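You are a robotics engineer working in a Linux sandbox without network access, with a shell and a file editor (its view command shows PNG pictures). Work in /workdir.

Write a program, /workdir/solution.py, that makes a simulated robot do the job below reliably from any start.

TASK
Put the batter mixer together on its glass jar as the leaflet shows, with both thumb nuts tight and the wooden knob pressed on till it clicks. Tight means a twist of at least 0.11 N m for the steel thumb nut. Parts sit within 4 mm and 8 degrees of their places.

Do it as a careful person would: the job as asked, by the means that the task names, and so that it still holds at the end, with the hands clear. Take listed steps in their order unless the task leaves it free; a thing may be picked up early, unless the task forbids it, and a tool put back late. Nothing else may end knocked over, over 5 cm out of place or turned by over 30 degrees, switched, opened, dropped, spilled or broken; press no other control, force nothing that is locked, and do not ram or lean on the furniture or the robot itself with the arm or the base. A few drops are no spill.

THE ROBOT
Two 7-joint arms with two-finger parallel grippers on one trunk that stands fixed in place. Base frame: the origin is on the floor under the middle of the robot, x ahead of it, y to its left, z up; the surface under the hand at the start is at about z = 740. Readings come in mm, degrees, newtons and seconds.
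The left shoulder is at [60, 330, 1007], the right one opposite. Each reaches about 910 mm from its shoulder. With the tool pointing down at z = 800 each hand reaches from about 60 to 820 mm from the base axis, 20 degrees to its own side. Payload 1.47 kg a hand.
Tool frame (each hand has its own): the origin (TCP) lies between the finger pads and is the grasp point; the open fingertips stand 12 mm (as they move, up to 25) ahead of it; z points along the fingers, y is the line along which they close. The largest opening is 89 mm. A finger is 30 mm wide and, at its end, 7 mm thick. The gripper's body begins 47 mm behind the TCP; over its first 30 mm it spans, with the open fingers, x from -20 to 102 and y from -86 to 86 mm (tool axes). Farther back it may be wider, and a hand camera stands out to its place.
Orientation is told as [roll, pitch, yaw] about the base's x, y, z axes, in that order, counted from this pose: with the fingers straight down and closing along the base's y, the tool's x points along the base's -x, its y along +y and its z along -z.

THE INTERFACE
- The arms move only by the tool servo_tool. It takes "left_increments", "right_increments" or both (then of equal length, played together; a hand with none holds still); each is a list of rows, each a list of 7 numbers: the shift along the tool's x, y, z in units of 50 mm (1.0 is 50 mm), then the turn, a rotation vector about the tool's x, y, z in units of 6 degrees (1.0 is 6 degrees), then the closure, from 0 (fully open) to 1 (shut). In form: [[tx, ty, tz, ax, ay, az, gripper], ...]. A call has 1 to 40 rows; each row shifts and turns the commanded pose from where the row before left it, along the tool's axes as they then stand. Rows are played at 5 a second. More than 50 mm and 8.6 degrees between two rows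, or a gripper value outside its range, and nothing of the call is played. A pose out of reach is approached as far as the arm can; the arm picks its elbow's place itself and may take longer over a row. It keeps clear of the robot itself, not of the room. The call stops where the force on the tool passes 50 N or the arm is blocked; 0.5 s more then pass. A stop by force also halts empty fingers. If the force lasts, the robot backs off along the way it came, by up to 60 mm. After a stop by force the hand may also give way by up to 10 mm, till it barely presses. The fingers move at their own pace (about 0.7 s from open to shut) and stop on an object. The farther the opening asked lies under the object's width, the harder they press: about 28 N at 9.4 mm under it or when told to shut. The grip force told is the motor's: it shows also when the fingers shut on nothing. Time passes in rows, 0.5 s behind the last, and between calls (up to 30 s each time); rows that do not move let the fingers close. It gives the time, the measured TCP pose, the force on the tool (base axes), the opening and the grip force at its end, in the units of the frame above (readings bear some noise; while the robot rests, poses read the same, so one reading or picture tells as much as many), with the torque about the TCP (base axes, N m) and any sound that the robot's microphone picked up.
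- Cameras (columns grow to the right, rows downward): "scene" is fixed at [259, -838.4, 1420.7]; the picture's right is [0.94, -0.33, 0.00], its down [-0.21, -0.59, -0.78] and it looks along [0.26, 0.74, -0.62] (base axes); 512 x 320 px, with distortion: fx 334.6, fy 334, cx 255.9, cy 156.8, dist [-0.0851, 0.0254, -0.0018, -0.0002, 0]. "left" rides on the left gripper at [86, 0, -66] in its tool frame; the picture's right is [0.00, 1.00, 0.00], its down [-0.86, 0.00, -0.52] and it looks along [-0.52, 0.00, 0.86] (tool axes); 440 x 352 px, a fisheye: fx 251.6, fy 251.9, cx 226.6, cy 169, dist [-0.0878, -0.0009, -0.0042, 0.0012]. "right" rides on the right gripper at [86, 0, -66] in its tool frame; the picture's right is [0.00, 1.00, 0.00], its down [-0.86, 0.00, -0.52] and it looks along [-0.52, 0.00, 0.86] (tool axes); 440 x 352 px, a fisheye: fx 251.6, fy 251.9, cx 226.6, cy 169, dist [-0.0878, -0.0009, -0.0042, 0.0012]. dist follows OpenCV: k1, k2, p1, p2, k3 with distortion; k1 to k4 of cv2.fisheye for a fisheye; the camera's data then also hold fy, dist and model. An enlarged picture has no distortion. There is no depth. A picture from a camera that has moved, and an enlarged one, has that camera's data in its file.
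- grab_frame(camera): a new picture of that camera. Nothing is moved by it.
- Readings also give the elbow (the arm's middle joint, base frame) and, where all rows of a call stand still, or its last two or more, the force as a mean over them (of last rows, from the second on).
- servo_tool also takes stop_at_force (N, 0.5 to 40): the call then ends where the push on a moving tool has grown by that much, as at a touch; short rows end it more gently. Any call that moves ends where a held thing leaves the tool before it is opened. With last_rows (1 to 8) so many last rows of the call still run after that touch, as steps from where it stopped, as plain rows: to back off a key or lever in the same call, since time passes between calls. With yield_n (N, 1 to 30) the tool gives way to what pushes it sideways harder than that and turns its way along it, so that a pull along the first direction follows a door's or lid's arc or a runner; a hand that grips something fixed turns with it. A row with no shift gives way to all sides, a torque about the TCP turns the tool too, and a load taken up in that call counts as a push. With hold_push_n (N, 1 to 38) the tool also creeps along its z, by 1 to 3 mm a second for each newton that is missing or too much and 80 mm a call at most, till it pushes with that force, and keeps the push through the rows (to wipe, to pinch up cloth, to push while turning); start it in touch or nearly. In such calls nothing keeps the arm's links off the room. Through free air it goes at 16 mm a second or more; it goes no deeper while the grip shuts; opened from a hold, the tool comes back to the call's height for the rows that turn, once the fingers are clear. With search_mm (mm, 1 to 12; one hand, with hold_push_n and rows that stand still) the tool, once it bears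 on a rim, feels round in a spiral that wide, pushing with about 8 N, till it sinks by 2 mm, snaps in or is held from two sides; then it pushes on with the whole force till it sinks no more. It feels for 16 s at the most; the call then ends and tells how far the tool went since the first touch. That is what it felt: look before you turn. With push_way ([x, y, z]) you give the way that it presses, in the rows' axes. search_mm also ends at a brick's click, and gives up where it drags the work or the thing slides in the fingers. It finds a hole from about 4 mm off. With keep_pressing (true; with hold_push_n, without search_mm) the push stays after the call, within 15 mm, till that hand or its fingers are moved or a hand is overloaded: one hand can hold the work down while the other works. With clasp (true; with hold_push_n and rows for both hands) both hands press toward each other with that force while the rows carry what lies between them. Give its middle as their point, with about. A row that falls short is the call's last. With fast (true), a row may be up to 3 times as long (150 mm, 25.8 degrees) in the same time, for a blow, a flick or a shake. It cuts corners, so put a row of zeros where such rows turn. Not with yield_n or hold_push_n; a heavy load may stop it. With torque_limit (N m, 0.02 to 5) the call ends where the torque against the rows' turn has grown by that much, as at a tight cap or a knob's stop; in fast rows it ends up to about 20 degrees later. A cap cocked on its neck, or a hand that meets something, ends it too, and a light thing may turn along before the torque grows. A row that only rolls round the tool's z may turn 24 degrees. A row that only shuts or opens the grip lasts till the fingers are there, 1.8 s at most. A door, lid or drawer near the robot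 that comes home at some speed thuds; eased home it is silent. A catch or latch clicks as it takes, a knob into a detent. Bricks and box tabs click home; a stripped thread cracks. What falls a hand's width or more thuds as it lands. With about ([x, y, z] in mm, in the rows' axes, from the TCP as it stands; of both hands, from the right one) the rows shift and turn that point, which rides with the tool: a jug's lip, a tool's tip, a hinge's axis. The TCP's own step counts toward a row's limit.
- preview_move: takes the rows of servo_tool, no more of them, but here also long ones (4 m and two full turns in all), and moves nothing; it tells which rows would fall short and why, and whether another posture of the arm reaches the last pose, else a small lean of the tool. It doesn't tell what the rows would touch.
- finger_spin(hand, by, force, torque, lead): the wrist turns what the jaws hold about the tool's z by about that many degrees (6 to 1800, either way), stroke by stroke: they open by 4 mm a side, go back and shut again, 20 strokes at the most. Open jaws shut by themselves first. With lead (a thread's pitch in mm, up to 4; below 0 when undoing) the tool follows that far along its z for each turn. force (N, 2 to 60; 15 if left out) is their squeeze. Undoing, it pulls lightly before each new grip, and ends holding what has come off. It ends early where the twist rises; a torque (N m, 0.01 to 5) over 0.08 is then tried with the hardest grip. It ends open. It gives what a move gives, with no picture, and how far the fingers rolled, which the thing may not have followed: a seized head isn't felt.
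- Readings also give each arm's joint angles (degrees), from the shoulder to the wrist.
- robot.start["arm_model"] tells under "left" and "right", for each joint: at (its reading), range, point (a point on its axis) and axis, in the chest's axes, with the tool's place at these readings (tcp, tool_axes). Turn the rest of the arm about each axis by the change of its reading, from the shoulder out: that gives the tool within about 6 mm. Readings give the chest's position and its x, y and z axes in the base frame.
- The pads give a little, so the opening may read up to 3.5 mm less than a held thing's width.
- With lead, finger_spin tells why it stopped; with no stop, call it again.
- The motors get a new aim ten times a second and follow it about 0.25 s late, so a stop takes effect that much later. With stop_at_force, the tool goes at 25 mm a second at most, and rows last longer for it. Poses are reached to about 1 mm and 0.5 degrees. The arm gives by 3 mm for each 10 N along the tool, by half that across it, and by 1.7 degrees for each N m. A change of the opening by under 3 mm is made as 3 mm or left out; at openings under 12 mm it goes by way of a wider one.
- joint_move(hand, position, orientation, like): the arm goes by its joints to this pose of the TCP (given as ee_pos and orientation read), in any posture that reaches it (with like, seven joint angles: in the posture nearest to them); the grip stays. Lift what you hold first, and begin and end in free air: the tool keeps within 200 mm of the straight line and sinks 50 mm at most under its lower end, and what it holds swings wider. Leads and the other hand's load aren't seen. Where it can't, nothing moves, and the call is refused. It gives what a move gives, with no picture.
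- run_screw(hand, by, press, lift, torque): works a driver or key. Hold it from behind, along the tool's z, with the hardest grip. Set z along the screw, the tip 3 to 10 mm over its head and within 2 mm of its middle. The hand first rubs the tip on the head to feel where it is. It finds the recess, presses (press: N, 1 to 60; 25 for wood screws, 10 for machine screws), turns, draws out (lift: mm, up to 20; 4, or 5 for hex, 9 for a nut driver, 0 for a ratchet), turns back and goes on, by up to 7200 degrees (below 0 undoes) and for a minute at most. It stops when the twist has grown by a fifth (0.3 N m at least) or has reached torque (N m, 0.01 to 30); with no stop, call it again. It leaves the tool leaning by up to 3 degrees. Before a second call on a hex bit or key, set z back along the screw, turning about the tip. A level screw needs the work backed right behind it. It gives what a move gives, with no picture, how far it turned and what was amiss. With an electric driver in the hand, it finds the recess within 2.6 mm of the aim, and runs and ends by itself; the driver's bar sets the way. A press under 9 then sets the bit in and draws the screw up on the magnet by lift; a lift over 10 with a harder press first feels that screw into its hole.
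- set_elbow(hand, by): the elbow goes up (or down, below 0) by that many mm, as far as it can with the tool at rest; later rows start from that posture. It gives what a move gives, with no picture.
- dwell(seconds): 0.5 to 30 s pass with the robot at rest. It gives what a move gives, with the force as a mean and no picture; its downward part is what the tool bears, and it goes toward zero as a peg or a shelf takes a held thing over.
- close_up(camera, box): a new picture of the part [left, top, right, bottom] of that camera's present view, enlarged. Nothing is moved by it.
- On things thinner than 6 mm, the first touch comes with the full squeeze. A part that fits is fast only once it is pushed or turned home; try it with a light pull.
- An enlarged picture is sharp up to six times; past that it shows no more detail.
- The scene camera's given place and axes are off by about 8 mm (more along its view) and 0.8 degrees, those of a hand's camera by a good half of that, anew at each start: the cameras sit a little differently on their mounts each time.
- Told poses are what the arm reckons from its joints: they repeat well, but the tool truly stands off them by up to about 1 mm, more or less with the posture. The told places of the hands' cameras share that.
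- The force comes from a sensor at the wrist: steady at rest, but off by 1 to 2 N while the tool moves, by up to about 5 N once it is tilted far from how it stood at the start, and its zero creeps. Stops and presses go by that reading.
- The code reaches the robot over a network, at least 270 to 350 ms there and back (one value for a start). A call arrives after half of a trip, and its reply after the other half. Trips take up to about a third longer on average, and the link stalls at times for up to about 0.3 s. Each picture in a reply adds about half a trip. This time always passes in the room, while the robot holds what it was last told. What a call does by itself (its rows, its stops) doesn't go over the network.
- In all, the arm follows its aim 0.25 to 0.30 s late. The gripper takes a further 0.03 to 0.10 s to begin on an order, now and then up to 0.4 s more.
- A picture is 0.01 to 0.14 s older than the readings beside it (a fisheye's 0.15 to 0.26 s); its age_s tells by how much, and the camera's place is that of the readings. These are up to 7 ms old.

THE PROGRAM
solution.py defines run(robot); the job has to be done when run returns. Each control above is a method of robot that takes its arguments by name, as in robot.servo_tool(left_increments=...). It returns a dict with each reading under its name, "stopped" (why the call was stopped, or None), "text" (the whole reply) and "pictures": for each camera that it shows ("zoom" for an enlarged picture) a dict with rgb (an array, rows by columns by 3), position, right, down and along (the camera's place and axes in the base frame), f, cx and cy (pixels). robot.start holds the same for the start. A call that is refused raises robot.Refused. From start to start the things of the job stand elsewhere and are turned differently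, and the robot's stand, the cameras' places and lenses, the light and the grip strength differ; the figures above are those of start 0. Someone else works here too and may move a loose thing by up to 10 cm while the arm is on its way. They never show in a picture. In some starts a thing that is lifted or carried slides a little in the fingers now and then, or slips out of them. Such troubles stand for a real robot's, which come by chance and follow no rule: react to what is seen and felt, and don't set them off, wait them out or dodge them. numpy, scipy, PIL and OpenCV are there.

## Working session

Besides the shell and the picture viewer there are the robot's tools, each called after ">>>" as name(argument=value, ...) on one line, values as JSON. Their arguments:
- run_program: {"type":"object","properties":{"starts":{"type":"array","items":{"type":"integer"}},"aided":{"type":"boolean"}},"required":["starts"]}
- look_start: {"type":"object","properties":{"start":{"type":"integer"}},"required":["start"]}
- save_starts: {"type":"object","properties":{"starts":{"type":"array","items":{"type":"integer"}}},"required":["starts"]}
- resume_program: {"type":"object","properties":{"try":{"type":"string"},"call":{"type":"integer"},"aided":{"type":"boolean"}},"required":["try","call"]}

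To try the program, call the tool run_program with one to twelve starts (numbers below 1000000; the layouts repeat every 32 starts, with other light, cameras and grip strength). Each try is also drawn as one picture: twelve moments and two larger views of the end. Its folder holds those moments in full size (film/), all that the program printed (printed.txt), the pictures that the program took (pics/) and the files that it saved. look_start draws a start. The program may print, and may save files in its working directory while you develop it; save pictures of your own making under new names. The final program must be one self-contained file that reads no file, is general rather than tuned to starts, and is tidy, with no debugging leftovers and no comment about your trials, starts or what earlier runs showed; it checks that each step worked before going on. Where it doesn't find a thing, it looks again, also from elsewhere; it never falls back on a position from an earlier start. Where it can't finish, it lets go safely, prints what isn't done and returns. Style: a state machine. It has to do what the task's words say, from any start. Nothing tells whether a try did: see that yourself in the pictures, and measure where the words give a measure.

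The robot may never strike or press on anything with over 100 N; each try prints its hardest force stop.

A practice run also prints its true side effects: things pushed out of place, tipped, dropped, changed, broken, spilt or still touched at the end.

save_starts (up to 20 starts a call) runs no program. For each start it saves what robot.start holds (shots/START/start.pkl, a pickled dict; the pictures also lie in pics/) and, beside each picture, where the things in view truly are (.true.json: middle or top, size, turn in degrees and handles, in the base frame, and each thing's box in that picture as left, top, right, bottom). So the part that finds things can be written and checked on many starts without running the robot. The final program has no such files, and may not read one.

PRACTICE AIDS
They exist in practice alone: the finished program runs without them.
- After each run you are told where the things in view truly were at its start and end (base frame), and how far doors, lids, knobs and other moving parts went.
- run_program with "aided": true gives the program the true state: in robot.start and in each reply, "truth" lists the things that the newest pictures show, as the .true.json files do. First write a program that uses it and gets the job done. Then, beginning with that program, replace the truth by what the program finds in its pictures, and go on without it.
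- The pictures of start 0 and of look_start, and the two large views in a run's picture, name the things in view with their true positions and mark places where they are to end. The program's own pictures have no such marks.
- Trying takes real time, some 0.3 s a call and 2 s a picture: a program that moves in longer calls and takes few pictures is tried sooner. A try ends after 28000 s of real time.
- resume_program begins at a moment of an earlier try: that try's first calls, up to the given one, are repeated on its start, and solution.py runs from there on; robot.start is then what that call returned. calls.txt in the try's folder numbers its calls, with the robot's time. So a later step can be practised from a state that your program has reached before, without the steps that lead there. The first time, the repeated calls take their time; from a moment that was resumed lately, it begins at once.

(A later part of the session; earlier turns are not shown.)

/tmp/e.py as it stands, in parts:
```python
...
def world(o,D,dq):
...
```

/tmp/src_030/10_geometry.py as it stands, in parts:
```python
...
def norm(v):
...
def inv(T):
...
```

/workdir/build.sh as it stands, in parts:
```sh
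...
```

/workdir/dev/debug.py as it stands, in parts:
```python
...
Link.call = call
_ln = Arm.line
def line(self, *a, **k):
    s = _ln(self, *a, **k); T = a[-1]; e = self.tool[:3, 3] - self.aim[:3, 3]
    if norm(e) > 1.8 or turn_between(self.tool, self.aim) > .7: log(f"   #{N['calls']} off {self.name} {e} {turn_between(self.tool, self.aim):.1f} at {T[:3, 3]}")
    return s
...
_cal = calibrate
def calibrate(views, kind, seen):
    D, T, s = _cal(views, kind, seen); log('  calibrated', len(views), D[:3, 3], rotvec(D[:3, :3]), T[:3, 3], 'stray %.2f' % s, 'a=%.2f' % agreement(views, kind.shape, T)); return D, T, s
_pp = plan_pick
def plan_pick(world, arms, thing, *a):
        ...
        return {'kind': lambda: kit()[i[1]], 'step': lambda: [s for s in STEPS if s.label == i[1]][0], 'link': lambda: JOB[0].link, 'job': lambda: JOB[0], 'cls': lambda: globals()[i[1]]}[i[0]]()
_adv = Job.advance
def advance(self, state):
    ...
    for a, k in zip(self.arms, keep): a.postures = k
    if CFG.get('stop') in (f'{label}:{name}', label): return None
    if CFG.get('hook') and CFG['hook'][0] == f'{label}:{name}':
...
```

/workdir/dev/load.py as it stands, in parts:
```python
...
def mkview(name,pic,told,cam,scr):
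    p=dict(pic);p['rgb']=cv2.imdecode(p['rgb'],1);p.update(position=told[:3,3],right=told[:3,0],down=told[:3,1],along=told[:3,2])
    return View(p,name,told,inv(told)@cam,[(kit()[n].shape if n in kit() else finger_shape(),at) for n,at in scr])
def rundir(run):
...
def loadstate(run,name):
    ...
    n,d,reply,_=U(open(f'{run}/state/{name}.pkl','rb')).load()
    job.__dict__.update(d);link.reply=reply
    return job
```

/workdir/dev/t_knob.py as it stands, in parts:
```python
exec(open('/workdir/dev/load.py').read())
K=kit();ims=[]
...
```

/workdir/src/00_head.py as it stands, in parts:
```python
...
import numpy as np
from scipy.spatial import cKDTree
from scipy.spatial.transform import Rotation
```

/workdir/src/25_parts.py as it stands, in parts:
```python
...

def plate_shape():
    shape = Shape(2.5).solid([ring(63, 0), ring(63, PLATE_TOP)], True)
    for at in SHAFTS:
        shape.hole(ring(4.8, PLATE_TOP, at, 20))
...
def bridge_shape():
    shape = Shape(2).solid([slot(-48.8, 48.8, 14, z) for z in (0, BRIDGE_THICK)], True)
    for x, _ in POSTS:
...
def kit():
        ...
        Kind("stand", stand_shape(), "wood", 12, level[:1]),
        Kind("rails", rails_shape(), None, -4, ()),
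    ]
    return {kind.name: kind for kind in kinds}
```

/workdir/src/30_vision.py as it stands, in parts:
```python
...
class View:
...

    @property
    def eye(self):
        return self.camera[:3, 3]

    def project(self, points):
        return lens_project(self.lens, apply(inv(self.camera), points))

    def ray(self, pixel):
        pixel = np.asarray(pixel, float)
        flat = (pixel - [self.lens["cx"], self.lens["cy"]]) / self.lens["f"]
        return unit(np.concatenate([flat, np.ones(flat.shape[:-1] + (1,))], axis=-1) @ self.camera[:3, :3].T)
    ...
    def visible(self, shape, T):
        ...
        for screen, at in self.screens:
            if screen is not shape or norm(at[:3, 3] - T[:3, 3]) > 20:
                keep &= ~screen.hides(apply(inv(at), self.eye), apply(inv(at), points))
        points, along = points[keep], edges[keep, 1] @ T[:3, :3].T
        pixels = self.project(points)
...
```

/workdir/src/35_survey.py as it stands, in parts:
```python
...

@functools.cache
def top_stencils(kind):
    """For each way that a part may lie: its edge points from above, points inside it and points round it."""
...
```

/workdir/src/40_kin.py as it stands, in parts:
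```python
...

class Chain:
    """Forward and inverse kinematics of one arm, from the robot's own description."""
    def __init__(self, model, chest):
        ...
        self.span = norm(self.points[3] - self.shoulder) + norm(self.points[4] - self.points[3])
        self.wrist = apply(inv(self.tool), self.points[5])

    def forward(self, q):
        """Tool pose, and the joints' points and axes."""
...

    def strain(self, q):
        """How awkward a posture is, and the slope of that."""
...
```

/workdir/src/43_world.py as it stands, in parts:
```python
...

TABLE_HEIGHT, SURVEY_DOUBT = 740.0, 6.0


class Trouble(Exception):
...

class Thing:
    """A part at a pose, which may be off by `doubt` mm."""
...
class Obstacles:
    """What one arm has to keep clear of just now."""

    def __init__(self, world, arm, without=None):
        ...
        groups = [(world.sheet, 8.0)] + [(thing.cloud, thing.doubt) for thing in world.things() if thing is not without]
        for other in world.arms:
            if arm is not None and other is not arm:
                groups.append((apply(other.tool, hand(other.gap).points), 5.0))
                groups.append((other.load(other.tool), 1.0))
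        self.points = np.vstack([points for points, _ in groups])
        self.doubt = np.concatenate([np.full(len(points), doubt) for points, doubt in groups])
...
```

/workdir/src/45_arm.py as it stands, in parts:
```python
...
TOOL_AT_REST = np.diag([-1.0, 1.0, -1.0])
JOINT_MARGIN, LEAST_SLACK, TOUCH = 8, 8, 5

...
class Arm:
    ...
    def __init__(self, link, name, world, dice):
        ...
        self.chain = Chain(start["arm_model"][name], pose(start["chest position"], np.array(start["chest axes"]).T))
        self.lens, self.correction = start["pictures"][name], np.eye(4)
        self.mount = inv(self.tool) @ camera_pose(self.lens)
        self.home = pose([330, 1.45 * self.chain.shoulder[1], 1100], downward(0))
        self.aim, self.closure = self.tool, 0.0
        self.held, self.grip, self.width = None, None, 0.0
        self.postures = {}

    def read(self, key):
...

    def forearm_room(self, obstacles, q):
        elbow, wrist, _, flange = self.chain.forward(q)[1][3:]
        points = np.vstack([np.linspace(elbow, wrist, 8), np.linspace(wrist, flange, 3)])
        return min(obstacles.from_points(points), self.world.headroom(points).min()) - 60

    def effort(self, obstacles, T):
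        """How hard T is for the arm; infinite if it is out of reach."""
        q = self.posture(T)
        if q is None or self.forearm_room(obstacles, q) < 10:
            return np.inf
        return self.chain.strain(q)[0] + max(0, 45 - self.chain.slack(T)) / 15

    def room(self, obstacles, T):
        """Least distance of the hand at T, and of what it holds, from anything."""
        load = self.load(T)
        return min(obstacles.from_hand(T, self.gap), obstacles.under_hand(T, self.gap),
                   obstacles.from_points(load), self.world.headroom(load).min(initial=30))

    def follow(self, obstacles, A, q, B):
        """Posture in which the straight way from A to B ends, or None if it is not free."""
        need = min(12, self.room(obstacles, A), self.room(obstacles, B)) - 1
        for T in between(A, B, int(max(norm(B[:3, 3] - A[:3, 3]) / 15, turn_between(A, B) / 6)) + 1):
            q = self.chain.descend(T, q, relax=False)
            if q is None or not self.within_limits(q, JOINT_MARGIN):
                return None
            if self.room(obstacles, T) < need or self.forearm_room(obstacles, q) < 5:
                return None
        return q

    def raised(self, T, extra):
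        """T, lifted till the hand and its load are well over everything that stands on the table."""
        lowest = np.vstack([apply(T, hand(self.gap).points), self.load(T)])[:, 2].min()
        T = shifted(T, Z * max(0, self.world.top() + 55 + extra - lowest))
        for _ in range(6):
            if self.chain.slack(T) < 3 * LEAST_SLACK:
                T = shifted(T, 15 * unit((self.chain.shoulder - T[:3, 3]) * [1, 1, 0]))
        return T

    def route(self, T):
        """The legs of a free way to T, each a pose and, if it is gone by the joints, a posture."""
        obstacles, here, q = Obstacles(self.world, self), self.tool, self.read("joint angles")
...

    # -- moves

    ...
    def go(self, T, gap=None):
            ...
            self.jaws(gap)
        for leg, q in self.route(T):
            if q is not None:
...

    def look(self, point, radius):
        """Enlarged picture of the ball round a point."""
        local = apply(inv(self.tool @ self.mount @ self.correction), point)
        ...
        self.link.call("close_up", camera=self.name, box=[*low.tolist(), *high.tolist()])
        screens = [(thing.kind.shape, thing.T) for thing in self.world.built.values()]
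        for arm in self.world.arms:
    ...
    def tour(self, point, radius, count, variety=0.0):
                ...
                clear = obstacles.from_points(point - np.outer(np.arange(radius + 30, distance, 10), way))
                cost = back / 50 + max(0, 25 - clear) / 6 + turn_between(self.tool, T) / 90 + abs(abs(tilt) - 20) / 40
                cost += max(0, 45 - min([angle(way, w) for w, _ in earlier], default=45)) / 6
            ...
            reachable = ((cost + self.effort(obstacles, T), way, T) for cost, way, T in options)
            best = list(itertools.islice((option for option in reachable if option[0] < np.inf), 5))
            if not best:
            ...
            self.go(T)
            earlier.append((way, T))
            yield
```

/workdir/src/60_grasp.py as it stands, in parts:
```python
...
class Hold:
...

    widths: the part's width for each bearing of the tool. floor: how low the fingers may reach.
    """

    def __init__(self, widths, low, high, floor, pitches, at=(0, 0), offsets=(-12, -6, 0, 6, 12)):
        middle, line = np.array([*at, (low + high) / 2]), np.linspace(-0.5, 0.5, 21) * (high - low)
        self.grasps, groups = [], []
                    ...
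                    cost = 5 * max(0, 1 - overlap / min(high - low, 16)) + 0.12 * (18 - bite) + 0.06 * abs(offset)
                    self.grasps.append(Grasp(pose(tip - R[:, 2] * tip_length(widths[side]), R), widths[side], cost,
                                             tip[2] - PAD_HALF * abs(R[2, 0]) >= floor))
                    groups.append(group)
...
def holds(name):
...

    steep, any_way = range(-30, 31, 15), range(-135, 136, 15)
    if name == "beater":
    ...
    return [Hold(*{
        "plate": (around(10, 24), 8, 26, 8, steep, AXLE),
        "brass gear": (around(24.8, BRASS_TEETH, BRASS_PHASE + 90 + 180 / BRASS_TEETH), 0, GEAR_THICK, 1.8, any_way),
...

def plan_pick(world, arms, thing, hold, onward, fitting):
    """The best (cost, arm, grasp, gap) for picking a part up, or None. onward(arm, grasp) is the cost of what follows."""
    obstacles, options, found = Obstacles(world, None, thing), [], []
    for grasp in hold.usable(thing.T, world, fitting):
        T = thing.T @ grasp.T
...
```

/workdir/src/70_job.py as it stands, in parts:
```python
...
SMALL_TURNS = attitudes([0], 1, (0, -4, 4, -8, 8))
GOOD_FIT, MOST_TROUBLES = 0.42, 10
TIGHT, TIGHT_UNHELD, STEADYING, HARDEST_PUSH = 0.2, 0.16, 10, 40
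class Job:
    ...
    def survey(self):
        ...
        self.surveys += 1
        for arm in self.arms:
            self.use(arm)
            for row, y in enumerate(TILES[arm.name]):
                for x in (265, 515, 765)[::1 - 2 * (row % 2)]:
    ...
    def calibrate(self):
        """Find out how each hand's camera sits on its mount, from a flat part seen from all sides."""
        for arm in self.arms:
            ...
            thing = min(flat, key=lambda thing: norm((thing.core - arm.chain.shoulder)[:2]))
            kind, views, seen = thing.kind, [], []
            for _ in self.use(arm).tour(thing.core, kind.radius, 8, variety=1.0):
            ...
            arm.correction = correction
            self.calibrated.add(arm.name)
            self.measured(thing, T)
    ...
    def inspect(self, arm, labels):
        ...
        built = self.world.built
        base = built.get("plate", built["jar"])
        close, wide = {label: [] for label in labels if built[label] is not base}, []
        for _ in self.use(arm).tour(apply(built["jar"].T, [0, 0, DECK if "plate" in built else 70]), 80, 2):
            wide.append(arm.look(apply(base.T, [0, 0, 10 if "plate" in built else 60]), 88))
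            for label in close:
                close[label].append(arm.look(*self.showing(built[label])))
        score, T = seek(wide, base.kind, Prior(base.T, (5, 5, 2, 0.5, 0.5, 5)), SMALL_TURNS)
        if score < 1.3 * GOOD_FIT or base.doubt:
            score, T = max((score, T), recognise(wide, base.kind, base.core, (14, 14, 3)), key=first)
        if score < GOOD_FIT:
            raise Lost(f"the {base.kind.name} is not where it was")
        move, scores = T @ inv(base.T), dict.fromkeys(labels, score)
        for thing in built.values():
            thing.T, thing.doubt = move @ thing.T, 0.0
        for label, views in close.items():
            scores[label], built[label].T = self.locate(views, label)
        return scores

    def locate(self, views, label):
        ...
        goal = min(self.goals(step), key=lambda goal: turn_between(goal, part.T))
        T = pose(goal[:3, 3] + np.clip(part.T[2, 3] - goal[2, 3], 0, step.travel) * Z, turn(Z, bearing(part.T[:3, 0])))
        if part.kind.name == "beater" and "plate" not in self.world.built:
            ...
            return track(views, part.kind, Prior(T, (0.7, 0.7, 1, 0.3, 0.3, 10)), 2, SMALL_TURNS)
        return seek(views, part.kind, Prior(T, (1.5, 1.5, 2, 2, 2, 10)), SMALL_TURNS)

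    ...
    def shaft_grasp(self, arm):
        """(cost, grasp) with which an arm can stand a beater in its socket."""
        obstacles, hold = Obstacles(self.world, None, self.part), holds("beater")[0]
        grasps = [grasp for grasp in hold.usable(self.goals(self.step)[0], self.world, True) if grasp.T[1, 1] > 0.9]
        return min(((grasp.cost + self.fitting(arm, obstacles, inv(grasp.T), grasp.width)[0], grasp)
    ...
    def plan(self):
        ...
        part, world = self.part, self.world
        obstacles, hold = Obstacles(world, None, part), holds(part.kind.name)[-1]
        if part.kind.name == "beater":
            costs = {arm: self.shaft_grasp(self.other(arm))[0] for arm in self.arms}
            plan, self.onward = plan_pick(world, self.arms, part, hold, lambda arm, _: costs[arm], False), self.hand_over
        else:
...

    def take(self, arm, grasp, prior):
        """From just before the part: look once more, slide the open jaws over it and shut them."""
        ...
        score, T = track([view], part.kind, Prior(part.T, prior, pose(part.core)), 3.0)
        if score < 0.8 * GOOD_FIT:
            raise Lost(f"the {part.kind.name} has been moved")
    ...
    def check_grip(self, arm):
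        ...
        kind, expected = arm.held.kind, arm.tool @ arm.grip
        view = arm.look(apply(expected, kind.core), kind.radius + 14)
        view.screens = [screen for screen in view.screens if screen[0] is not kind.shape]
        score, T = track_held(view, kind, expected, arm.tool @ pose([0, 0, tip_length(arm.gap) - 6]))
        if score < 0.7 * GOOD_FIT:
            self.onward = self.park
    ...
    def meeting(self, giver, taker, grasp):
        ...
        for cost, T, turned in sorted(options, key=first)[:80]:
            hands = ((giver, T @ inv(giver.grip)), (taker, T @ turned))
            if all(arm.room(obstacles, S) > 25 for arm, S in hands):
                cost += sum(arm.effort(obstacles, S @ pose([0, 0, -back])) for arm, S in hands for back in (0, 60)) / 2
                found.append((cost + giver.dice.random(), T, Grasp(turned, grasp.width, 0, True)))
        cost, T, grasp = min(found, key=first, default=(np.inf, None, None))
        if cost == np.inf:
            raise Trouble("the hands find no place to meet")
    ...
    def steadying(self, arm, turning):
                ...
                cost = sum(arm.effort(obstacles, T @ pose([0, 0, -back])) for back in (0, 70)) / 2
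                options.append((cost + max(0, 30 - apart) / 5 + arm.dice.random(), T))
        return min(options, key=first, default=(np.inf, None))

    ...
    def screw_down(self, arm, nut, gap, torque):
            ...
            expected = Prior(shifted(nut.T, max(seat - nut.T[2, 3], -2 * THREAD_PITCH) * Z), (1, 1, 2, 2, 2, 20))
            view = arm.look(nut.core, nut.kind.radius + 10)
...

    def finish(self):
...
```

```bash
cd /workdir && cat > /tmp/p2.py <<'EOF'
exec(open('/workdir/dev/ed.py').read())
sub('head','from scipy.spatial import cKDTree\n','from scipy.spatial import cKDTree\nfrom scipy.spatial.distance import cdist\n')
# ---- parts
sub('parts','''def plate_shape():
    shape = Shape(2.5).solid([ring(63, 0), ring(63, PLATE_TOP)], True)
''','''def plate_shape(bridged=False):
    shape = Shape(2.5).solid([ring(63, 0), ring(63, PLATE_TOP)], True)
    if bridged:
        shape.solid([bridge_outline(SPACER_TOP + z) + [*AXLE, 0] for z in (0, BRIDGE_THICK)], True)
''')
sub('parts','''def plate_shape(''','''def bridge_outline(z):
    return slot(-48.8, 48.8, 14, z)


def plate_shape(''')
sub('parts','solid([slot(-48.8, 48.8, 14, z) for z in (0, BRIDGE_THICK)], True)','solid([bridge_outline(z) for z in (0, BRIDGE_THICK)], True)')
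sub('parts','''        Kind("rails", rails_shape(), None, -4, ()),
''','''        Kind("rails", rails_shape(), None, -4, ()),
        Kind("bridged plate", plate_shape(True), None, 6, level),
''')
# ---- kinematics
sub('kin','''class Chain:''','''def balls(start, end, radius, count):
    """A rod as so many rows of (x, y, z, radius)."""
    return np.column_stack([np.linspace(start, end, count), np.full(count, radius)])


def clearance(points, rods):
    """Least distance from some rods' balls to some points, or to other balls."""
    return float(((cdist(points[:, :3], rods[:, :3]) - rods[:, 3]).min(1) - points[:, 3:].sum(1)).min(initial=np.inf))


class Chain:''')
sub('kin','''        self.wrist = apply(inv(self.tool), self.points[5])
''','''        self.wrist = apply(inv(self.tool), self.points[5])
        self.column = balls(self.shoulder - 270 * Z, self.shoulder, 110, 5)
''')
sub('kin','''    def strain(self, q):''','''    def links(self, q):
        """The upper arm, and the forearm with the wrist, as balls with the room that the robot keeps round them."""
        elbow, wrist, _, flange = self.forward(q)[1][3:]
        return balls(self.shoulder, elbow, 110, 5), np.vstack([balls(elbow, wrist, 70, 8), balls(wrist, flange, 55, 3)])

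    def strain(self, q):''')
# ---- world
sub('world','''TABLE_HEIGHT, SURVEY_DOUBT = 740.0, 6.0
''','''TABLE_HEIGHT, SURVEY_DOUBT = 740.0, 6.0
TRUNK = balls([-150, 0, 700], [-150, 0, 1500], 120, 10)
''')
sub('world','''class Thing:''','''class Blocked(Trouble):
    """A hand finds no way to a pose."""


class Thing:''')
sub('world','''        for other in world.arms:
            if arm is not None and other is not arm:
                groups.append((apply(other.tool, hand(other.gap).points), 5.0))
                groups.append((other.load(other.tool), 1.0))
''','''        self.robot = np.vstack([TRUNK] + [other.chain.column for other in world.arms])
        for other in world.arms:
            if arm is not None and other is not arm:
                groups += [(apply(other.tool, hand(other.gap).points), 5.0), (other.load(other.tool), 1.0)]
                self.robot = np.vstack([self.robot, *other.chain.links(other.joints)])
''')
sub('world','"""What one arm has to keep clear of just now."""','"""What one arm has to keep clear of just now; with no arm named, what stays when the other one is away."""')
# ---- arm
sub('arm','''        self.lens, self.correction = start["pictures"][name], np.eye(4)
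''','''        self.lens, self.correction, self.zeros = start["pictures"][name], np.eye(4), np.zeros(7)
''')
sub('arm','self.home = pose([330, 1.45 * self.chain.shoulder[1], 1100], downward(0))','self.home = pose([400, 1.7 * self.chain.shoulder[1], 1100], downward(0))')
sub('arm','        self.postures = {}\n','        self.postures, self.shunned = {}, []\n')
sub('arm','''    @property
    def tool(self):
        R = Rotation.from_euler("xyz", self.read("orientation"), degrees=True).as_matrix()
        return pose(self.read("ee_pos"), R @ TOOL_AT_REST)
''','''    @property
    def joints(self):
        return self.read("joint angles")

    @property
    def tool(self):
        """Where the tool is: its told pose, corrected for the zeros of the joints."""
        R = Rotation.from_euler("xyz", self.read("orientation"), degrees=True).as_matrix()
        return bend(self.chain.forward(self.joints)[1:], self.zeros) @ pose(self.read("ee_pos"), R @ TOOL_AT_REST)
''')
cut('arm','    def forearm_room(','    def raised(','''    def forearm_room(self, obstacles, q):
        forearm = self.chain.links(q)[1]
        things = min(obstacles.from_points(forearm[:, :3]), self.world.headroom(forearm[:, :3]).min()) - 60
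        return min(things, clearance(forearm, obstacles.robot) + SHARED_ROOM)

    def effort(self, obstacles, T):
        """How hard T is for the arm; infinite if it is out of reach."""
        q, room = self.posture(T), clearance(apply(T, hand(40).points), obstacles.robot)
        if q is None or room < 0 or self.forearm_room(obstacles, q) < 10:
            return np.inf
        failures = sum(norm(S[:3, 3] - T[:3, 3]) < 120 and turn_between(S, T) < 12 for S in self.shunned)
        return self.chain.strain(q)[0] + max(0, 45 - self.chain.slack(T)) / 15 + max(0, 25 - room) / 3 + 10 * failures

    def elbow_room(self, T, other, S):
        """Least distance between this arm at T and the other at S, hand against hand aside."""
        mine, theirs = np.vstack(self.chain.links(self.posture(T))), np.vstack(other.chain.links(other.posture(S)))
        return min(clearance(mine, theirs) + SHARED_ROOM,
                   clearance(apply(T, hand(40).points), theirs), clearance(apply(S, hand(40).points), mine))

    def room(self, obstacles, T):
        """Least distance of the hand at T, and of what it holds, from anything."""
        load, gap = self.load(T), self.gap
        return min(obstacles.from_hand(T, gap), obstacles.under_hand(T, gap),
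                   obstacles.from_points(load), self.world.headroom(load).min(initial=30),
                   clearance(apply(T, hand(gap).points), obstacles.robot))

    def follow(self, obstacles, q, way, margin):
        """Posture in which straight moves through some poses end, or None if they are not free."""
        for A, B in zip(way, way[1:]):
            need = min(margin, self.room(obstacles, way[0]), self.room(obstacles, way[-1])) - 1
            for T in between(A, B, int(max(norm(B[:3, 3] - A[:3, 3]) / 15, turn_between(A, B) / 6)) + 1):
                q = self.chain.descend(T, q, relax=False)
                if q is None or not self.within_limits(q, JOINT_MARGIN):
                    return None
                if self.room(obstacles, T) < need or self.forearm_room(obstacles, q) < 0:
                    return None
        return q

    def can_swing(self, obstacles, q, end, margin):
        """Whether the way by the joints between two postures is free."""
        postures = np.linspace(q, end, 30)
        rooms = [min(self.room(obstacles, self.chain.forward(q)[0]), self.forearm_room(obstacles, q) + 20) for q in postures]
        return min(rooms) >= min(margin + 8, rooms[0], rooms[-1]) - 1

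''')
cut('arm','    def route(self, T):','    # -- moves','''    def ways_up(self, T):
        """Ways from T to a pose over everything: straight up, or first back along the fingers."""
        return [[T, S, self.raised(S, extra)] for extra in (0, 90) for S in (T, T @ pose([0, 0, -60]))]

    def route(self, T, by_joints):
        """The legs of a free way to T, each a pose and, if it is gone by the joints, a posture."""
        obstacles, here, q, best = Obstacles(self.world, self), self.tool, self.joints, self.posture(T)
        if best is None:
            raise Blocked(f"the {self.name} arm does not reach there")

        def straight(start, way):
            end = None if by_joints else self.follow(obstacles, start, way, margin)
            return end is not None and self.chain.strain(end)[0] < self.chain.strain(best)[0] + 0.5

        for margin in (12, 6, 2):
            if straight(q, [here, T]):
                return [(T, None)]
            exits = [(way[1:], self.follow(obstacles, q, way, margin)) for way in self.ways_up(here)] + [([here], q)]
            entries = [(way[::-1], self.chain.descend(way[-1], best)) for way in self.ways_up(T)]
            exits = [(way, end) for way, end in exits if end is not None]
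            entries = [(way, start) for way, start in entries
                       if start is not None and self.follow(obstacles, start, way, margin) is not None]
            for (out, q_up), (down, q_over) in itertools.product(exits, entries):
                crossing = self.follow(obstacles, q_up, [out[-1], down[0]], margin)
                if crossing is not None and straight(crossing, down):
                    return [(S, None) for S in out + down]
                if self.can_swing(obstacles, q_up, q_over, margin):
                    return [(S, None) for S in out] + [(down[0], q_over)] + [(S, None) for S in down[1:]]
        raise Blocked(f"no free way for the {self.name} arm")

''')
cut('arm','        for leg, q in self.route(T):','    def line(self','''        try:
            if not any(all(self.leg(S, q) for S, q in self.route(T, by_joints)) for by_joints in (False, True)):
                raise Blocked(f"the {self.name} hand did not get where it was sent")
        except Blocked:
            self.shunned.append(T)
            raise

    def leg(self, T, q):
        """Go to T, straight or into a posture. Gives whether the hand got there."""
        if q is None and norm(T[:3, 3] - self.aim[:3, 3]) < 1 and turn_between(T, self.aim) < 0.4:
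            return True
        stopped = self.line(T) if q is None else self.swing(T, q)
        self.aim = self.tool
        if stopped:
            raise Lost(f"the {self.name} hand met something on its way")
        return norm(self.aim[:3, 3] - T[:3, 3]) < 10 and turn_between(self.aim, T) < 4

    def swing(self, T, q):
        """Go to T by the joints. If the robot will not, lead the tool along the same way."""
        angles = Rotation.from_matrix(T[:3, :3] @ TOOL_AT_REST).as_euler("xyz", degrees=True)
        try:
            return self.call("joint_move", hand=self.name, position=T[:3, 3].tolist(), orientation=angles.tolist(),
                             like=q.tolist())
        except Refusal:
            way = [self.chain.forward(step)[0] for step in np.linspace(self.joints, q, 7)[1:-1]]
            return any(self.line(S) for S in (*way, T))

''')
sub('arm','JOINT_MARGIN, LEAST_SLACK, TOUCH = 8, 8, 5','JOINT_MARGIN, LEAST_SLACK, SHARED_ROOM, TOUCH = 8, 8, 40, 5')
sub('arm','''    def look(self, point, radius):
        """Enlarged picture of the ball round a point."""''','''    def look(self, point, radius, unscreened=()):
        """Enlarged picture of the ball round a point. Things that are not to count as in the way may be named."""''')
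cut('arm','        screens = [(thing.kind.shape, thing.T) for thing in self.world.built.values()]','        return View(','''        screens = [(thing.kind.shape, thing.T) for thing in self.world.built.values() if thing not in unscreened]
        for arm in self.world.arms:
            screens += finger_screens(arm.tool, arm.gap)
            if arm.held not in (None, *unscreened):
                screens.append((arm.held.kind.shape, arm.tool @ arm.grip))
''')
cut('arm','            best = list(itertools.islice(','            earlier.append(','''            best = itertools.islice((option for option in reachable if option[0] < np.inf), 5)
            for _, way, T in sorted(best, key=first):
                with contextlib.suppress(Blocked):
                    self.go(T)
                    break
            else:
                raise Trouble(f"the {self.name} camera gets no view")
''')
sub('arm','turn_between(self.tool, T) / 90','turn_between(self.aim, T) / 90')
# ---- grasps
sub('grasp','''    widths: the part's width for each bearing of the tool. floor: how low the fingers may reach.
    """

    def __init__(self, widths, low, high, floor, pitches, at=(0, 0), offsets=(-12, -6, 0, 6, 12)):''','''    widths: the part's width for each bearing of the tool. floor: how low the fingers may reach.
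    weakness: what it counts against the hold that it is not a firm one.
    """

    def __init__(self, widths, low, high, floor, pitches, at=(0, 0), offsets=(-12, -6, 0, 6, 12), weakness=0):''')
sub('grasp','''                    self.grasps.append(Grasp(pose(tip - R[:, 2] * tip_length(widths[side]), R), widths[side], cost,
                                             tip[2] - PAD_HALF * abs(R[2, 0]) >= floor))''','''                    self.grasps.append(Grasp(pose(tip - R[:, 2] * tip_length(widths[side]), R), widths[side],
                                             cost + weakness, tip[2] - PAD_HALF * abs(R[2, 0]) >= floor))''')
cut('grasp','@functools.cache\ndef holds','        "plate": (','''STEEP, LEVEL, ANY_WAY = range(-30, 31, 15), (*range(-120, -59, 15), *range(60, 121, 15)), range(-135, 136, 15)


def around(width, count, phase=0.0):
    return {phase + 360 * i / count: width for i in range(count)}


@functools.cache
def shaft_hold():
    """The square end of its shaft, by which a beater is stood in its socket."""
    return Hold(around(6, 4), 108, 122, 106.5, STEEP, offsets=(-6, 0, 6))


@functools.cache
def holds(name):
    """The holds by which a kind of part is picked up."""
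    if name == "beater":
        cage = {side: 31.3 if side % 90 else 43.2 for side in range(0, 360, 45)}
        return [Hold(cage, 32, 58, 0, LEVEL), Hold(around(5.8, 12), 2, 18, 0, LEVEL, offsets=(-11, -8, 8, 11), weakness=5)]
    return [Hold(*{
''')
s=open(F('grasp')).read().replace(', steep',', STEEP').replace(', any_way',', ANY_WAY');open(F('grasp'),'w').write(s)
sub('grasp','def plan_pick(world, arms, thing, hold, onward, fitting):','def plan_pick(world, arms, thing, onward, fitting):')
sub('grasp','    for grasp in hold.usable(thing.T, world, fitting):','    for grasp in (grasp for hold in holds(thing.kind.name) for grasp in hold.usable(thing.T, world, fitting)):')
# ---- job
cut('job','            kind, views, seen = thing.kind, [], []','            self.calibrated.add','''            kind, sightings = thing.kind, []
            for _ in self.use(arm).tour(thing.core, kind.radius, 10, variety=1.0):
                view = arm.look(thing.core, kind.radius + 20)
                score, T = recognise([view], kind, thing.core, (18, 18, 0))
                if score > GOOD_FIT:
                    sightings.append((view, arm.chain.forward(arm.joints)[1:], T))
            if len(sightings) < 7:
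                self.refute(thing)
            correction, zeros, T, stray = calibrate(kind, sightings)
            if stray > 1.2 or agreement([view for view, _, _ in sightings], kind.shape, T) < GOOD_FIT:
                raise Lost(f"the {arm.name} camera's views of the {kind.name} do not agree")
            arm.correction, arm.zeros = correction, zeros
            arm.aim = arm.tool
''')
sub('job','"""Find out how each hand\'s camera sits on its mount, from a flat part seen from all sides."""','"""Find out how each arm\'s camera and joints are off their told places, from a flat part seen from all sides."""')
cut('job','        base = built.get("plate", built["jar"])','        move, scores =','''        base = built.get("plate", built["jar"])
        bridged = all(step.label != "bridge" for step in self.todo)
        kind, body = (kit()["bridged plate"], (base, built["bridge"])) if bridged else (base.kind, (base,))
        close, wide = {label: [] for label in labels if built[label] is not base}, []
        for _ in self.use(arm).tour(apply(built["jar"].T, [0, 0, DECK if "plate" in built else 70]), 80, 2):
            wide.append(arm.look(apply(base.T, [0, 0, 10 if "plate" in built else 60]), 88, body))
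            for label in close:
                close[label].append(arm.look(*self.showing(built[label]), [built[label]]))
        score, T = seek(wide, kind, Prior(base.T, (5, 5, 2, 0.5, 0.5, 5)), SMALL_TURNS)
        if score < 1.3 * GOOD_FIT or base.doubt:
            score, T = max((score, T), recognise(wide, kind, base.core, (14, 14, 3)), key=first)
        if score < GOOD_FIT:
            raise Lost(f"the {base.kind.name} is not where it was")
''')
sub('job','''            scores[label], built[label].T = self.locate(views, label)
''','''            scores[label], T = self.locate(views, label)
            built[label].T = T if scores[label] > FAIR_FIT else built[label].T
''')
sub('job','T = pose(goal[:3, 3] + np.clip(part.T[2, 3] - goal[2, 3], 0, step.travel) * Z, turn(Z, bearing(part.T[:3, 0])))','T = pose(goal[:3, 3] + step.travel / 2 * Z, turn(Z, bearing(part.T[:3, 0])))')
sub('job','        return seek(views, part.kind, Prior(T, (1.5, 1.5, 2, 2, 2, 10)), SMALL_TURNS)','        depth = 4 + step.travel / 2\n        return seek(views, part.kind, Prior(T, (1.5, 1.5, depth, 2, 2, 10)), SMALL_TURNS, (3, 3, depth))')
sub('job','GOOD_FIT, MOST_TROUBLES = 0.42, 10','GOOD_FIT, FAIR_FIT, MOST_TROUBLES = 0.42, 0.3, 10')
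s=open(F('job')).read().replace('0.7 * GOOD_FIT','FAIR_FIT');open(F('job'),'w').write(s)
sub('job','''        obstacles, hold = Obstacles(self.world, None, self.part), holds("beater")[0]
        grasps = [grasp for grasp in hold.usable(''','''        obstacles = Obstacles(self.world, None, self.part)
        grasps = [grasp for grasp in shaft_hold().usable(''')
sub('job','obstacles, hold = Obstacles(world, None, part), holds(part.kind.name)[-1]','obstacles = Obstacles(world, None, part)')
s=open(F('job')).read().replace('self.arms, part, hold, lambda','self.arms, part, lambda');open(F('job'),'w').write(s)
cut('job','    def take(self, arm, grasp, prior):','        if score < 0.8','''    def take(self, arm, grasp, spread):
        """From just before the part: look once more, slide the open jaws over it and shut them."""
        part = self.part
        view = arm.look(part.core, part.kind.radius + 10, [part])
        score, T = seek([view], part.kind, Prior(part.T, spread, pose(part.core)), [np.eye(3)], 2 * np.array(spread[:3]))
''')
sub('job','''        view = arm.look(apply(expected, kind.core), kind.radius + 14)
        view.screens = [screen for screen in view.screens if screen[0] is not kind.shape]
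''','''        view = arm.look(apply(expected, kind.core), kind.radius + 14, [arm.held])
''')
sub('job','view = arm.look(nut.core, nut.kind.radius + 10)','view = arm.look(nut.core, nut.kind.radius + 10, [nut])')
sub('vision','''            if screen is not shape or norm(at[:3, 3] - T[:3, 3]) > 20:
                keep &= ~screen.hides(apply(inv(at), self.eye), apply(inv(at), points))
''','''            keep &= ~screen.hides(apply(inv(at), self.eye), apply(inv(at), points))
''')
sub('job','''            hands = ((giver, T @ inv(giver.grip)), (taker, T @ turned))
            if all(arm.room(obstacles, S) > 25 for arm, S in hands):
                cost += sum(arm.effort(obstacles, S @ pose([0, 0, -back])) for arm, S in hands for back in (0, 60)) / 2
                found.append((cost + giver.dice.random(), T, Grasp(turned, grasp.width, 0, True)))
''','''            hands = ((giver, T @ inv(giver.grip)), (taker, T @ turned))
            if all(arm.room(obstacles, S) > 25 for arm, S in hands):
                cost += sum(arm.effort(obstacles, S @ pose([0, 0, -back])) for arm, S in hands for back in (0, 60)) / 2
                if cost < np.inf and giver.elbow_room(hands[0][1], *hands[1]) > 20:
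                    found.append((cost + giver.dice.random(), T, Grasp(turned, grasp.width, 0, True)))
''')
sub('job','''                options.append((cost + max(0, 30 - apart) / 5 + arm.dice.random(), T))
''','''                if cost < np.inf and arm.elbow_room(T, self.other(arm), turning) > 25:
                    options.append((cost + max(0, 30 - apart) / 5 + arm.dice.random(), T))
''')
cut('job','''        for arm in self.arms:
            with contextlib.suppress(Trouble):
                if arm.held is not None:''','''        for arm in self.arms:
            with contextlib.suppress(Trouble):
                arm.go(arm.home)''','''        for arm, lay_down in itertools.product(self.arms, (self.park, self.set_down)):
            if arm.held is not None:
                self.arm, self.part = arm, arm.held
                with contextlib.suppress(Trouble):
                    lay_down()
''')
sub('job','''    def finish(self):''','''    def set_down(self):
        """Lower the held part onto whatever is under it, and let go."""
        self.arm.lower(shifted(self.arm.aim, -self.world.headroom(self.arm.load(self.arm.aim)).min() * Z))
        self.release(self.arm)

    def finish(self):''')
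# dev layer
D='/workdir/dev/debug.py'
cut(D,'def calibrate(views','_pp = plan_pick','''def calibrate(kind, S):
    D, z, T, s = _cal(kind, S); log('  calibrated', len(S), D[:3, 3], rotvec(D[:3, :3]), np.degrees(z), T[:3, 3], 'stray %.2f' % s, 'a=%.2f' % agreement([x[0] for x in S], kind.shape, T)); return D, z, T, s
''')
sub(D,'''{turn_between(self.tool, self.aim):.1f} at {T[:3, 3]}")''','''{turn_between(self.tool, self.aim):.1f} at {T[:3, 3]}", [l[:200] for l in N['last'].split('\\n') if 'reach' in l or 'would' in l], self.joints if norm(e) > 8 else '')''')
sub(D,"_ln = Arm.line",'''_go = Arm.go
def go(self, T, gap=None):
    t = time.time()
    try: _go(self, T, gap)
    except Blocked as b:
        log(f"   #{N['calls']} blocked {self.name} {b} from {self.tool[:3, 3]} to {T[:3, 3]} {T[:3, 2]} {T[:3, 0]}"); dump(JOB[0], 'blocked', (self.name, T)); raise
Arm.go = go
_ln = Arm.line''')
cut(D,'_adv = Job.advance','    if CFG.get(\'stop\')','''def dump(self, name, extra=None):
    os.makedirs('state', exist_ok=True)
    keep = [a.postures for a in self.arms]
    for a in self.arms: a.postures = {}
    self.extra = extra
    with open(f"state/{N['calls']}_{name}.pkl", 'wb') as f: P(f).dump((name, dict(self.__dict__), {k: v for k, v in self.link.reply.items() if k != 'pictures'}, N['fit']))
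    for a, k in zip(self.arms, keep): a.postures = k
_adv = Job.advance
def advance(self, state):
    name = state.__name__; label = self.todo[0].label if self.todo else 'end'
    log(f"== #{N['calls']} t={self.link.reply['time_s']:.0f} real={time.time() - N['t0']:.0f} {label}: {name}")
    dump(self, name)
''')
L='/workdir/dev/load.py'
sub(L,"    job.__dict__.update(d);link.reply=reply\n","""    job.__dict__.update(d);link.reply=reply
    for a in job.arms:
        a.__dict__.setdefault('zeros',np.zeros(7));a.__dict__.setdefault('shunned',[]);a.chain.__dict__.setdefault('column',balls(a.chain.shoulder - 270 * Z, a.chain.shoulder, 110, 5))
""")
EOF
python3 /tmp/p2.py && ./build.sh '{"troubles":12}' && cat > /tmp/h.py <<'EOF'
exec(open('/workdir/dev/load.py').read())
rows=[]
for f in sorted(glob.glob('/workdir/runs/030*/state/*.pkl')):
    run=f.split('/')[3];st=os.path.basename(f)[:-4]
    j=loadstate(run,st)
    for a in j.arms:
        o=j.other(a);up,fo=a.chain.links(a.joints);H=apply(a.tool,hand(a.gap).points);th=np.vstack(o.chain.links(o.joints))
        rows.append((run,st,a.name,clearance(H,a.chain.column),clearance(H,o.chain.column),clearance(H,TRUNK),clearance(H,th),clearance(fo,a.chain.column),clearance(fo,o.chain.column),clearance(fo,TRUNK),clearance(fo,th)))
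for i,n in enumerate('hand-own hand-othercol hand-trunk hand-otherlinks fore-own fore-othercol fore-trunk fore-otherlinks'.split()):
    r=sorted(rows,key=lambda r:r[3+i]);seen=[]
    for x in r:
        k=round(x[3+i])
        if k not in [s[0] for s in seen]: seen.append((k,x[0][4:],x[1],x[2][0]))
        if len(seen)>=5:break
    print(n,seen)
EOF
python3 /tmp/h.py
```

```text
2252 solution.py
hand-own [(37, 'start2', '428_survey', 'r'), (46, 'start1', '159_fit', 'r'), (55, 'start1', '497_pick', 'r'), (62, 'start2', '467_pick', 'r'), (66, 'start1', '103_fit', 'r')]
hand-othercol [(-49, 'start3', '678_pick', 'r'), (-32, 'start3', '674_choose', 'r'), (-6, 'start2', '334_check', 'r'), (10, 'start6', '142_pick', 'l'), (12, 'start6', '73_choose', 'l')]
hand-trunk [(-29, 'start3', '669_choose', 'r'), (42, 'start2', '467_pick', 'r'), (79, 'start3', '371_choose', 'r'), (80, 'start3', '678_pick', 'r'), (81, 'start3', '674_choose', 'r')]
hand-otherlinks [(-53, 'start3', '658_choose', 'l'), (-32, 'start3', '674_choose', 'r'), (-6, 'start2', '334_check', 'r'), (2, 'start3', '678_pick', 'r'), (8, 'start1', '278_choose', 'r')]
fore-own [(-1, 'start1', '497_pick', 'r'), (11, 'start1', '203_fit', 'l'), (17, 'start2', '355_fit', 'l'), (26, 'start6', '81_pick', 'l'), (28, 'start2', '467_pick', 'r')]
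fore-othercol [(-10, 'start3', '679_choose', 'r'), (37, 'start3', '674_choose', 'r'), (50, 'start3', '658_choose', 'l'), (51, 'start7', '187_choose', 'r'), (55, 'start6', '142_pick', 'l')]
fore-trunk [(-70, 'start10', '675_choose', 'l'), (-52, 'start3', '669_choose', 'r'), (-17, 'start3', '678_pick', 'r'), (-16, 'start3', '679_choose', 'r'), (-7, 'start3', '674_choose', 'r')]
fore-otherlinks [(-28, 'start3', '658_choose', 'l'), (-10, 'start3', '679_choose', 'r'), (13, 'start3', '658_choose', 'r'), (18, 'start1', '278_choose', 'r'), (19, 'start1', '287_choose', 'r')]
```

```bash
cd /workdir && grep -h -B3 "^!!" runs/030_start{1,3,4,7,10}/log.txt | grep -E "^(==|!!)" | cut -c1-150 | head -50; cat > /tmp/i.py <<'EOF'
exec(open('/workdir/dev/load.py').read())
for run,st in (('030_start11','135_plan'),('030_start6','73_plan')):
    job=loadstate(run,st);t=time.time()
    try: job.plan()
    except Trouble as e: print(e);continue
    T=job.part.T@job.grasp.T
    print(run,job.arm.name,job.onward.__name__,job.grasp.width,job.grasp.T[:3,3],T[:3,3],T[:3,2],T[:3,0],job.opening,time.time()-t)
    t=time.time();print([(S[:3,3],q is not None) for S,q in job.arm.route(T@pose([0,0,-45]),False)],time.time()-t)
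    g=job.arm;g.grip=inv(job.grasp.T);g.held=job.part;job.link.reply[g.name+'_finger_gap']=job.grasp.width;job.world.loose.remove(job.part)
    t=time.time();M,gr=job.meeting(g,job.other(g),job.shaft_grasp(job.other(g))[1]);print(M[:3,3],M[:3,2],time.time()-t)
EOF
python3 /tmp/i.py
```

```text
!!  ['find', 'tour', 'go'] the right hand did not get where it was sent
== #278 t=654 real=862 brass gear 2: find
!!  ['find', 'tour', 'go'] the right hand did not get where it was sent
== #437 t=992 real=1198 thumb nut 1: tighten
!!  ['tighten', '__enter__', 'leaning', 'go', 'route'] no free way for the left arm
== #447 t=1012 real=1215 thumb nut 1: tighten
!!  ['tighten', '__enter__', 'leaning', 'go', 'route'] no free way for the left arm
== #456 t=1026 real=1227 thumb nut 1: tighten
!!  ['tighten', '__enter__', 'leaning', 'go', 'route'] no free way for the left arm
== #493 t=1240 real=1564 thumb nut 2: choose
== #493 t=1240 real=1564 thumb nut 2: find
!!  ['find', 'tour', 'go', 'route'] no free way for the right arm
== #566 t=1550 real=2297 thumb nut 2: check
!!  ['check', 'inspect', 'tour', 'go'] the right hand did not get where it was sent
!!  ['fit', 'check_grip'] the plate does not sit in the jaws as it should
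!!  ['find', 'refute'] the thumb nut is not where it seemed to be
== #654 t=1753 real=3031 knob: pick
!!  ['pick', 'go'] the left hand did not get where it was sent
!!  ['find', 'tour', 'go'] the right hand did not get where it was sent
== #669 t=1801 real=3065 knob: find
!!  ['find', 'tour', 'go'] the right hand did not get where it was sent
== #678 t=1817 real=3081 knob: pick
!!  ['pick', 'use', 'go'] the right hand did not get where it was sent
== #683 t=1828 real=3091 knob: pick
!!  ['pick', 'go'] the left hand did not get where it was sent
!!  ['pick', 'line', 'line', 'call'] the brass gear slipped out of the fingers
== #337 t=765 real=951 brass gear 2: fit
!!  ['fit', 'inspect', 'tour', 'go', 'route'] no free way for the left arm
== #337 t=765 real=951 brass gear 2: choose
== #337 t=765 real=951 brass gear 2: fit
!!  ['fit', 'inspect', 'tour', 'go', 'route'] no free way for the left arm
== #337 t=765 real=951 brass gear 2: choose
== #337 t=765 real=951 brass gear 2: fit
!!  ['fit', 'inspect', 'tour', 'go', 'route'] no free way for the left arm
== #337 t=765 real=952 brass gear 2: choose
== #337 t=765 real=952 brass gear 2: fit
!!  ['fit', 'inspect', 'tour', 'go', 'route'] no free way for the left arm
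== #337 t=765 real=952 brass gear 2: choose
== #337 t=765 real=952 brass gear 2: fit
!!  ['fit', 'inspect', 'tour', 'go', 'route'] no free way for the left arm
== #337 t=765 real=952 brass gear 2: choose
== #337 t=765 real=952 brass gear 2: fit
!!  ['fit', 'inspect', 'tour', 'go', 'route'] no free way for the left arm
== #428 t=947 real=1177 thumb nut 1: tighten
!!  ['tighten', '__enter__', 'leaning', 'go', 'route'] no free way for the left arm
== #438 t=964 real=1192 thumb nut 1: tighten
!!  ['tighten', '__enter__', 'leaning', 'go', 'route'] no free way for the left arm
!!  ['check'] the knob does not sit right
!!  ['check'] the thumb nut does not sit right
== #567 t=1514 real=2781 crank: pick
030_start11 right hand_over 5.8 [-4.31  7.46  4.03] [778.98 -23.8  782.84] [ 0.26  0.37 -0.89] [0.89 0.26 0.37] 16.8 4.552985429763794
[(array([767.39, -40.4 , 823.03]), False)] 0.023770809173583984
[ 484.3  -131.95  834.47] [-0.    0.57  0.82] 4.039465427398682
030_start6 left hand_over 5.8 [-4.48  0.    0.52] [365.41 -43.73 792.99] [-0.   -0.02 -1.  ] [ 0.29  0.96 -0.02] 16.8 4.870457887649536
[(array([365.41, -42.71, 837.97]), False)] 0.029302120208740234
[384.5  204.7  848.58] [ 0.   -0.77  0.64] 3.345843553543091
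```

```bash
cd /workdir && python3 -c "
import json;d=json.load(open('shots/5/pics/000_scene.true.json'));print(d.keys());[print(t) for t in d['things'][:14]]
import pickle;s=pickle.load(open('shots/5/start.pkl','rb'));print(s.keys())"; cat dev/t_odd.py | head -30
```

```text
dict_keys(['time_s', 'things'])
{'name': 'wire beater', 'centre': [676.0, 221.0, 759.0], 'size': [45.0, 45.0, 126.0], 'yaw': 164.0, 'tilt': 93, 'foot_top_z': [728.0, 791.0], 'box': [249, 95, 261, 118]}
{'name': 'wire beater', 'centre': [667.0, 296.0, 767.0], 'size': [45.0, 45.0, 126.0], 'yaw': 98.0, 'tilt': 94, 'foot_top_z': [730.0, 803.0], 'box': [229, 87, 255, 102]}
{'name': 'cream gear plate', 'centre': [479.0, 246.0, 775.0], 'size': [126.0, 126.0, 46.0], 'yaw': -56.0, 'tilt': 0, 'foot_top_z': [752.0, 798.0], 'box': [213, 109, 220, 129]}
{'name': 'small brass gear', 'centre': [677.0, -6.0, 746.0], 'size': [23.0, 23.0, 12.0], 'yaw': -67.0, 'tilt': 0, 'foot_top_z': [740.0, 752.0], 'box': [282, 146, 290, 153]}
{'name': 'small brass gear', 'centre': [652.0, 113.0, 758.0], 'size': [23.0, 23.0, 12.0], 'yaw': -97.0, 'tilt': 0, 'foot_top_z': [752.0, 764.0], 'box': [259, 124, 267, 131]}
{'name': 'large red gear', 'centre': [491.0, -373.0, 779.0], 'size': [47.0, 47.0, 54.0], 'yaw': 54.0, 'tilt': 0, 'foot_top_z': [752.0, 806.0], 'box': [290, 261, 310, 281]}
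{'name': 'green bridge', 'centre': [520.0, -180.0, 764.0], 'size': [126.0, 28.0, 8.0], 'yaw': -90.0, 'tilt': 0, 'foot_top_z': [760.0, 768.0], 'box': [259, 190, 286, 226]}
{'name': 'green crank', 'centre': [675.0, -263.0, 764.0], 'size': [70.0, 22.0, 30.0], 'yaw': 42.0, 'tilt': 20, 'foot_top_z': [738.0, 790.0], 'box': [325, 198, 338, 218]}
{'name': 'steel thumb nut', 'centre': [604.0, -267.0, 759.0], 'size': [27.0, 27.0, 14.0], 'yaw': -121.0, 'tilt': 0, 'foot_top_z': [752.0, 766.0], 'box': [308, 214, 318, 224]}
{'name': 'steel thumb nut', 'centre': [607.0, -338.0, 759.0], 'size': [27.0, 27.0, 14.0], 'yaw': 36.0, 'tilt': 0, 'foot_top_z': [752.0, 766.0], 'box': [323, 234, 334, 244]}
{'name': 'wooden crank knob', 'centre': [642.0, -87.0, 764.0], 'size': [25.0, 25.0, 36.0], 'yaw': -60.0, 'tilt': 80, 'foot_top_z': [744.0, 783.0], 'box': [287, 162, 295, 174]}
{'name': 'glass mixer jar', 'centre': [515.0, 20.0, 807.0], 'size': [122.0, 122.0, 110.0], 'yaw': -90.0, 'tilt': 0, 'foot_top_z': [752.0, 862.0], 'box': [217, 125, 259, 178]}
{'name': 'oak parts board', 'centre': [495.0, 20.0, 754.0], 'size': [860.0, 340.0, 28.0], 'yaw': -90.0, 'tilt': 0, 'foot_top_z': [740.0, 768.0], 'box': [159, 76, 361, 317]}
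dict_keys(['stopped', 'text', 'time_s', 'left_ee_pos', 'left_orientation', 'left_force', 'left_wrist_torque', 'left_finger_gap', 'left_gripper_force', 'left_joint angles', 'left_elbow', 'right_ee_pos', 'right_orientation', 'right_force', 'right_wrist_torque', 'right_finger_gap', 'right_gripper_force', 'right_joint angles', 'right_elbow', 'chest position', 'chest axes', 'pictures', 'arm_model'])
exec(open('/workdir/dev/load.py').read())
ims=[]
for s in (47,48,55,45,52,46):
    d=pickle.load(open(f'runs/008_start{s}/out.pkl','rb'))
    for h,t,p,tool in d['loc']:
        im=cv2.resize(p['rgb'],(220,220),interpolation=cv2.INTER_AREA);cv2.putText(im,f"{s} {t['tilt']}",(3,14),0,.5,(0,255,255));ims.append(im)
sheet('dev/m.png',ims,8)
```

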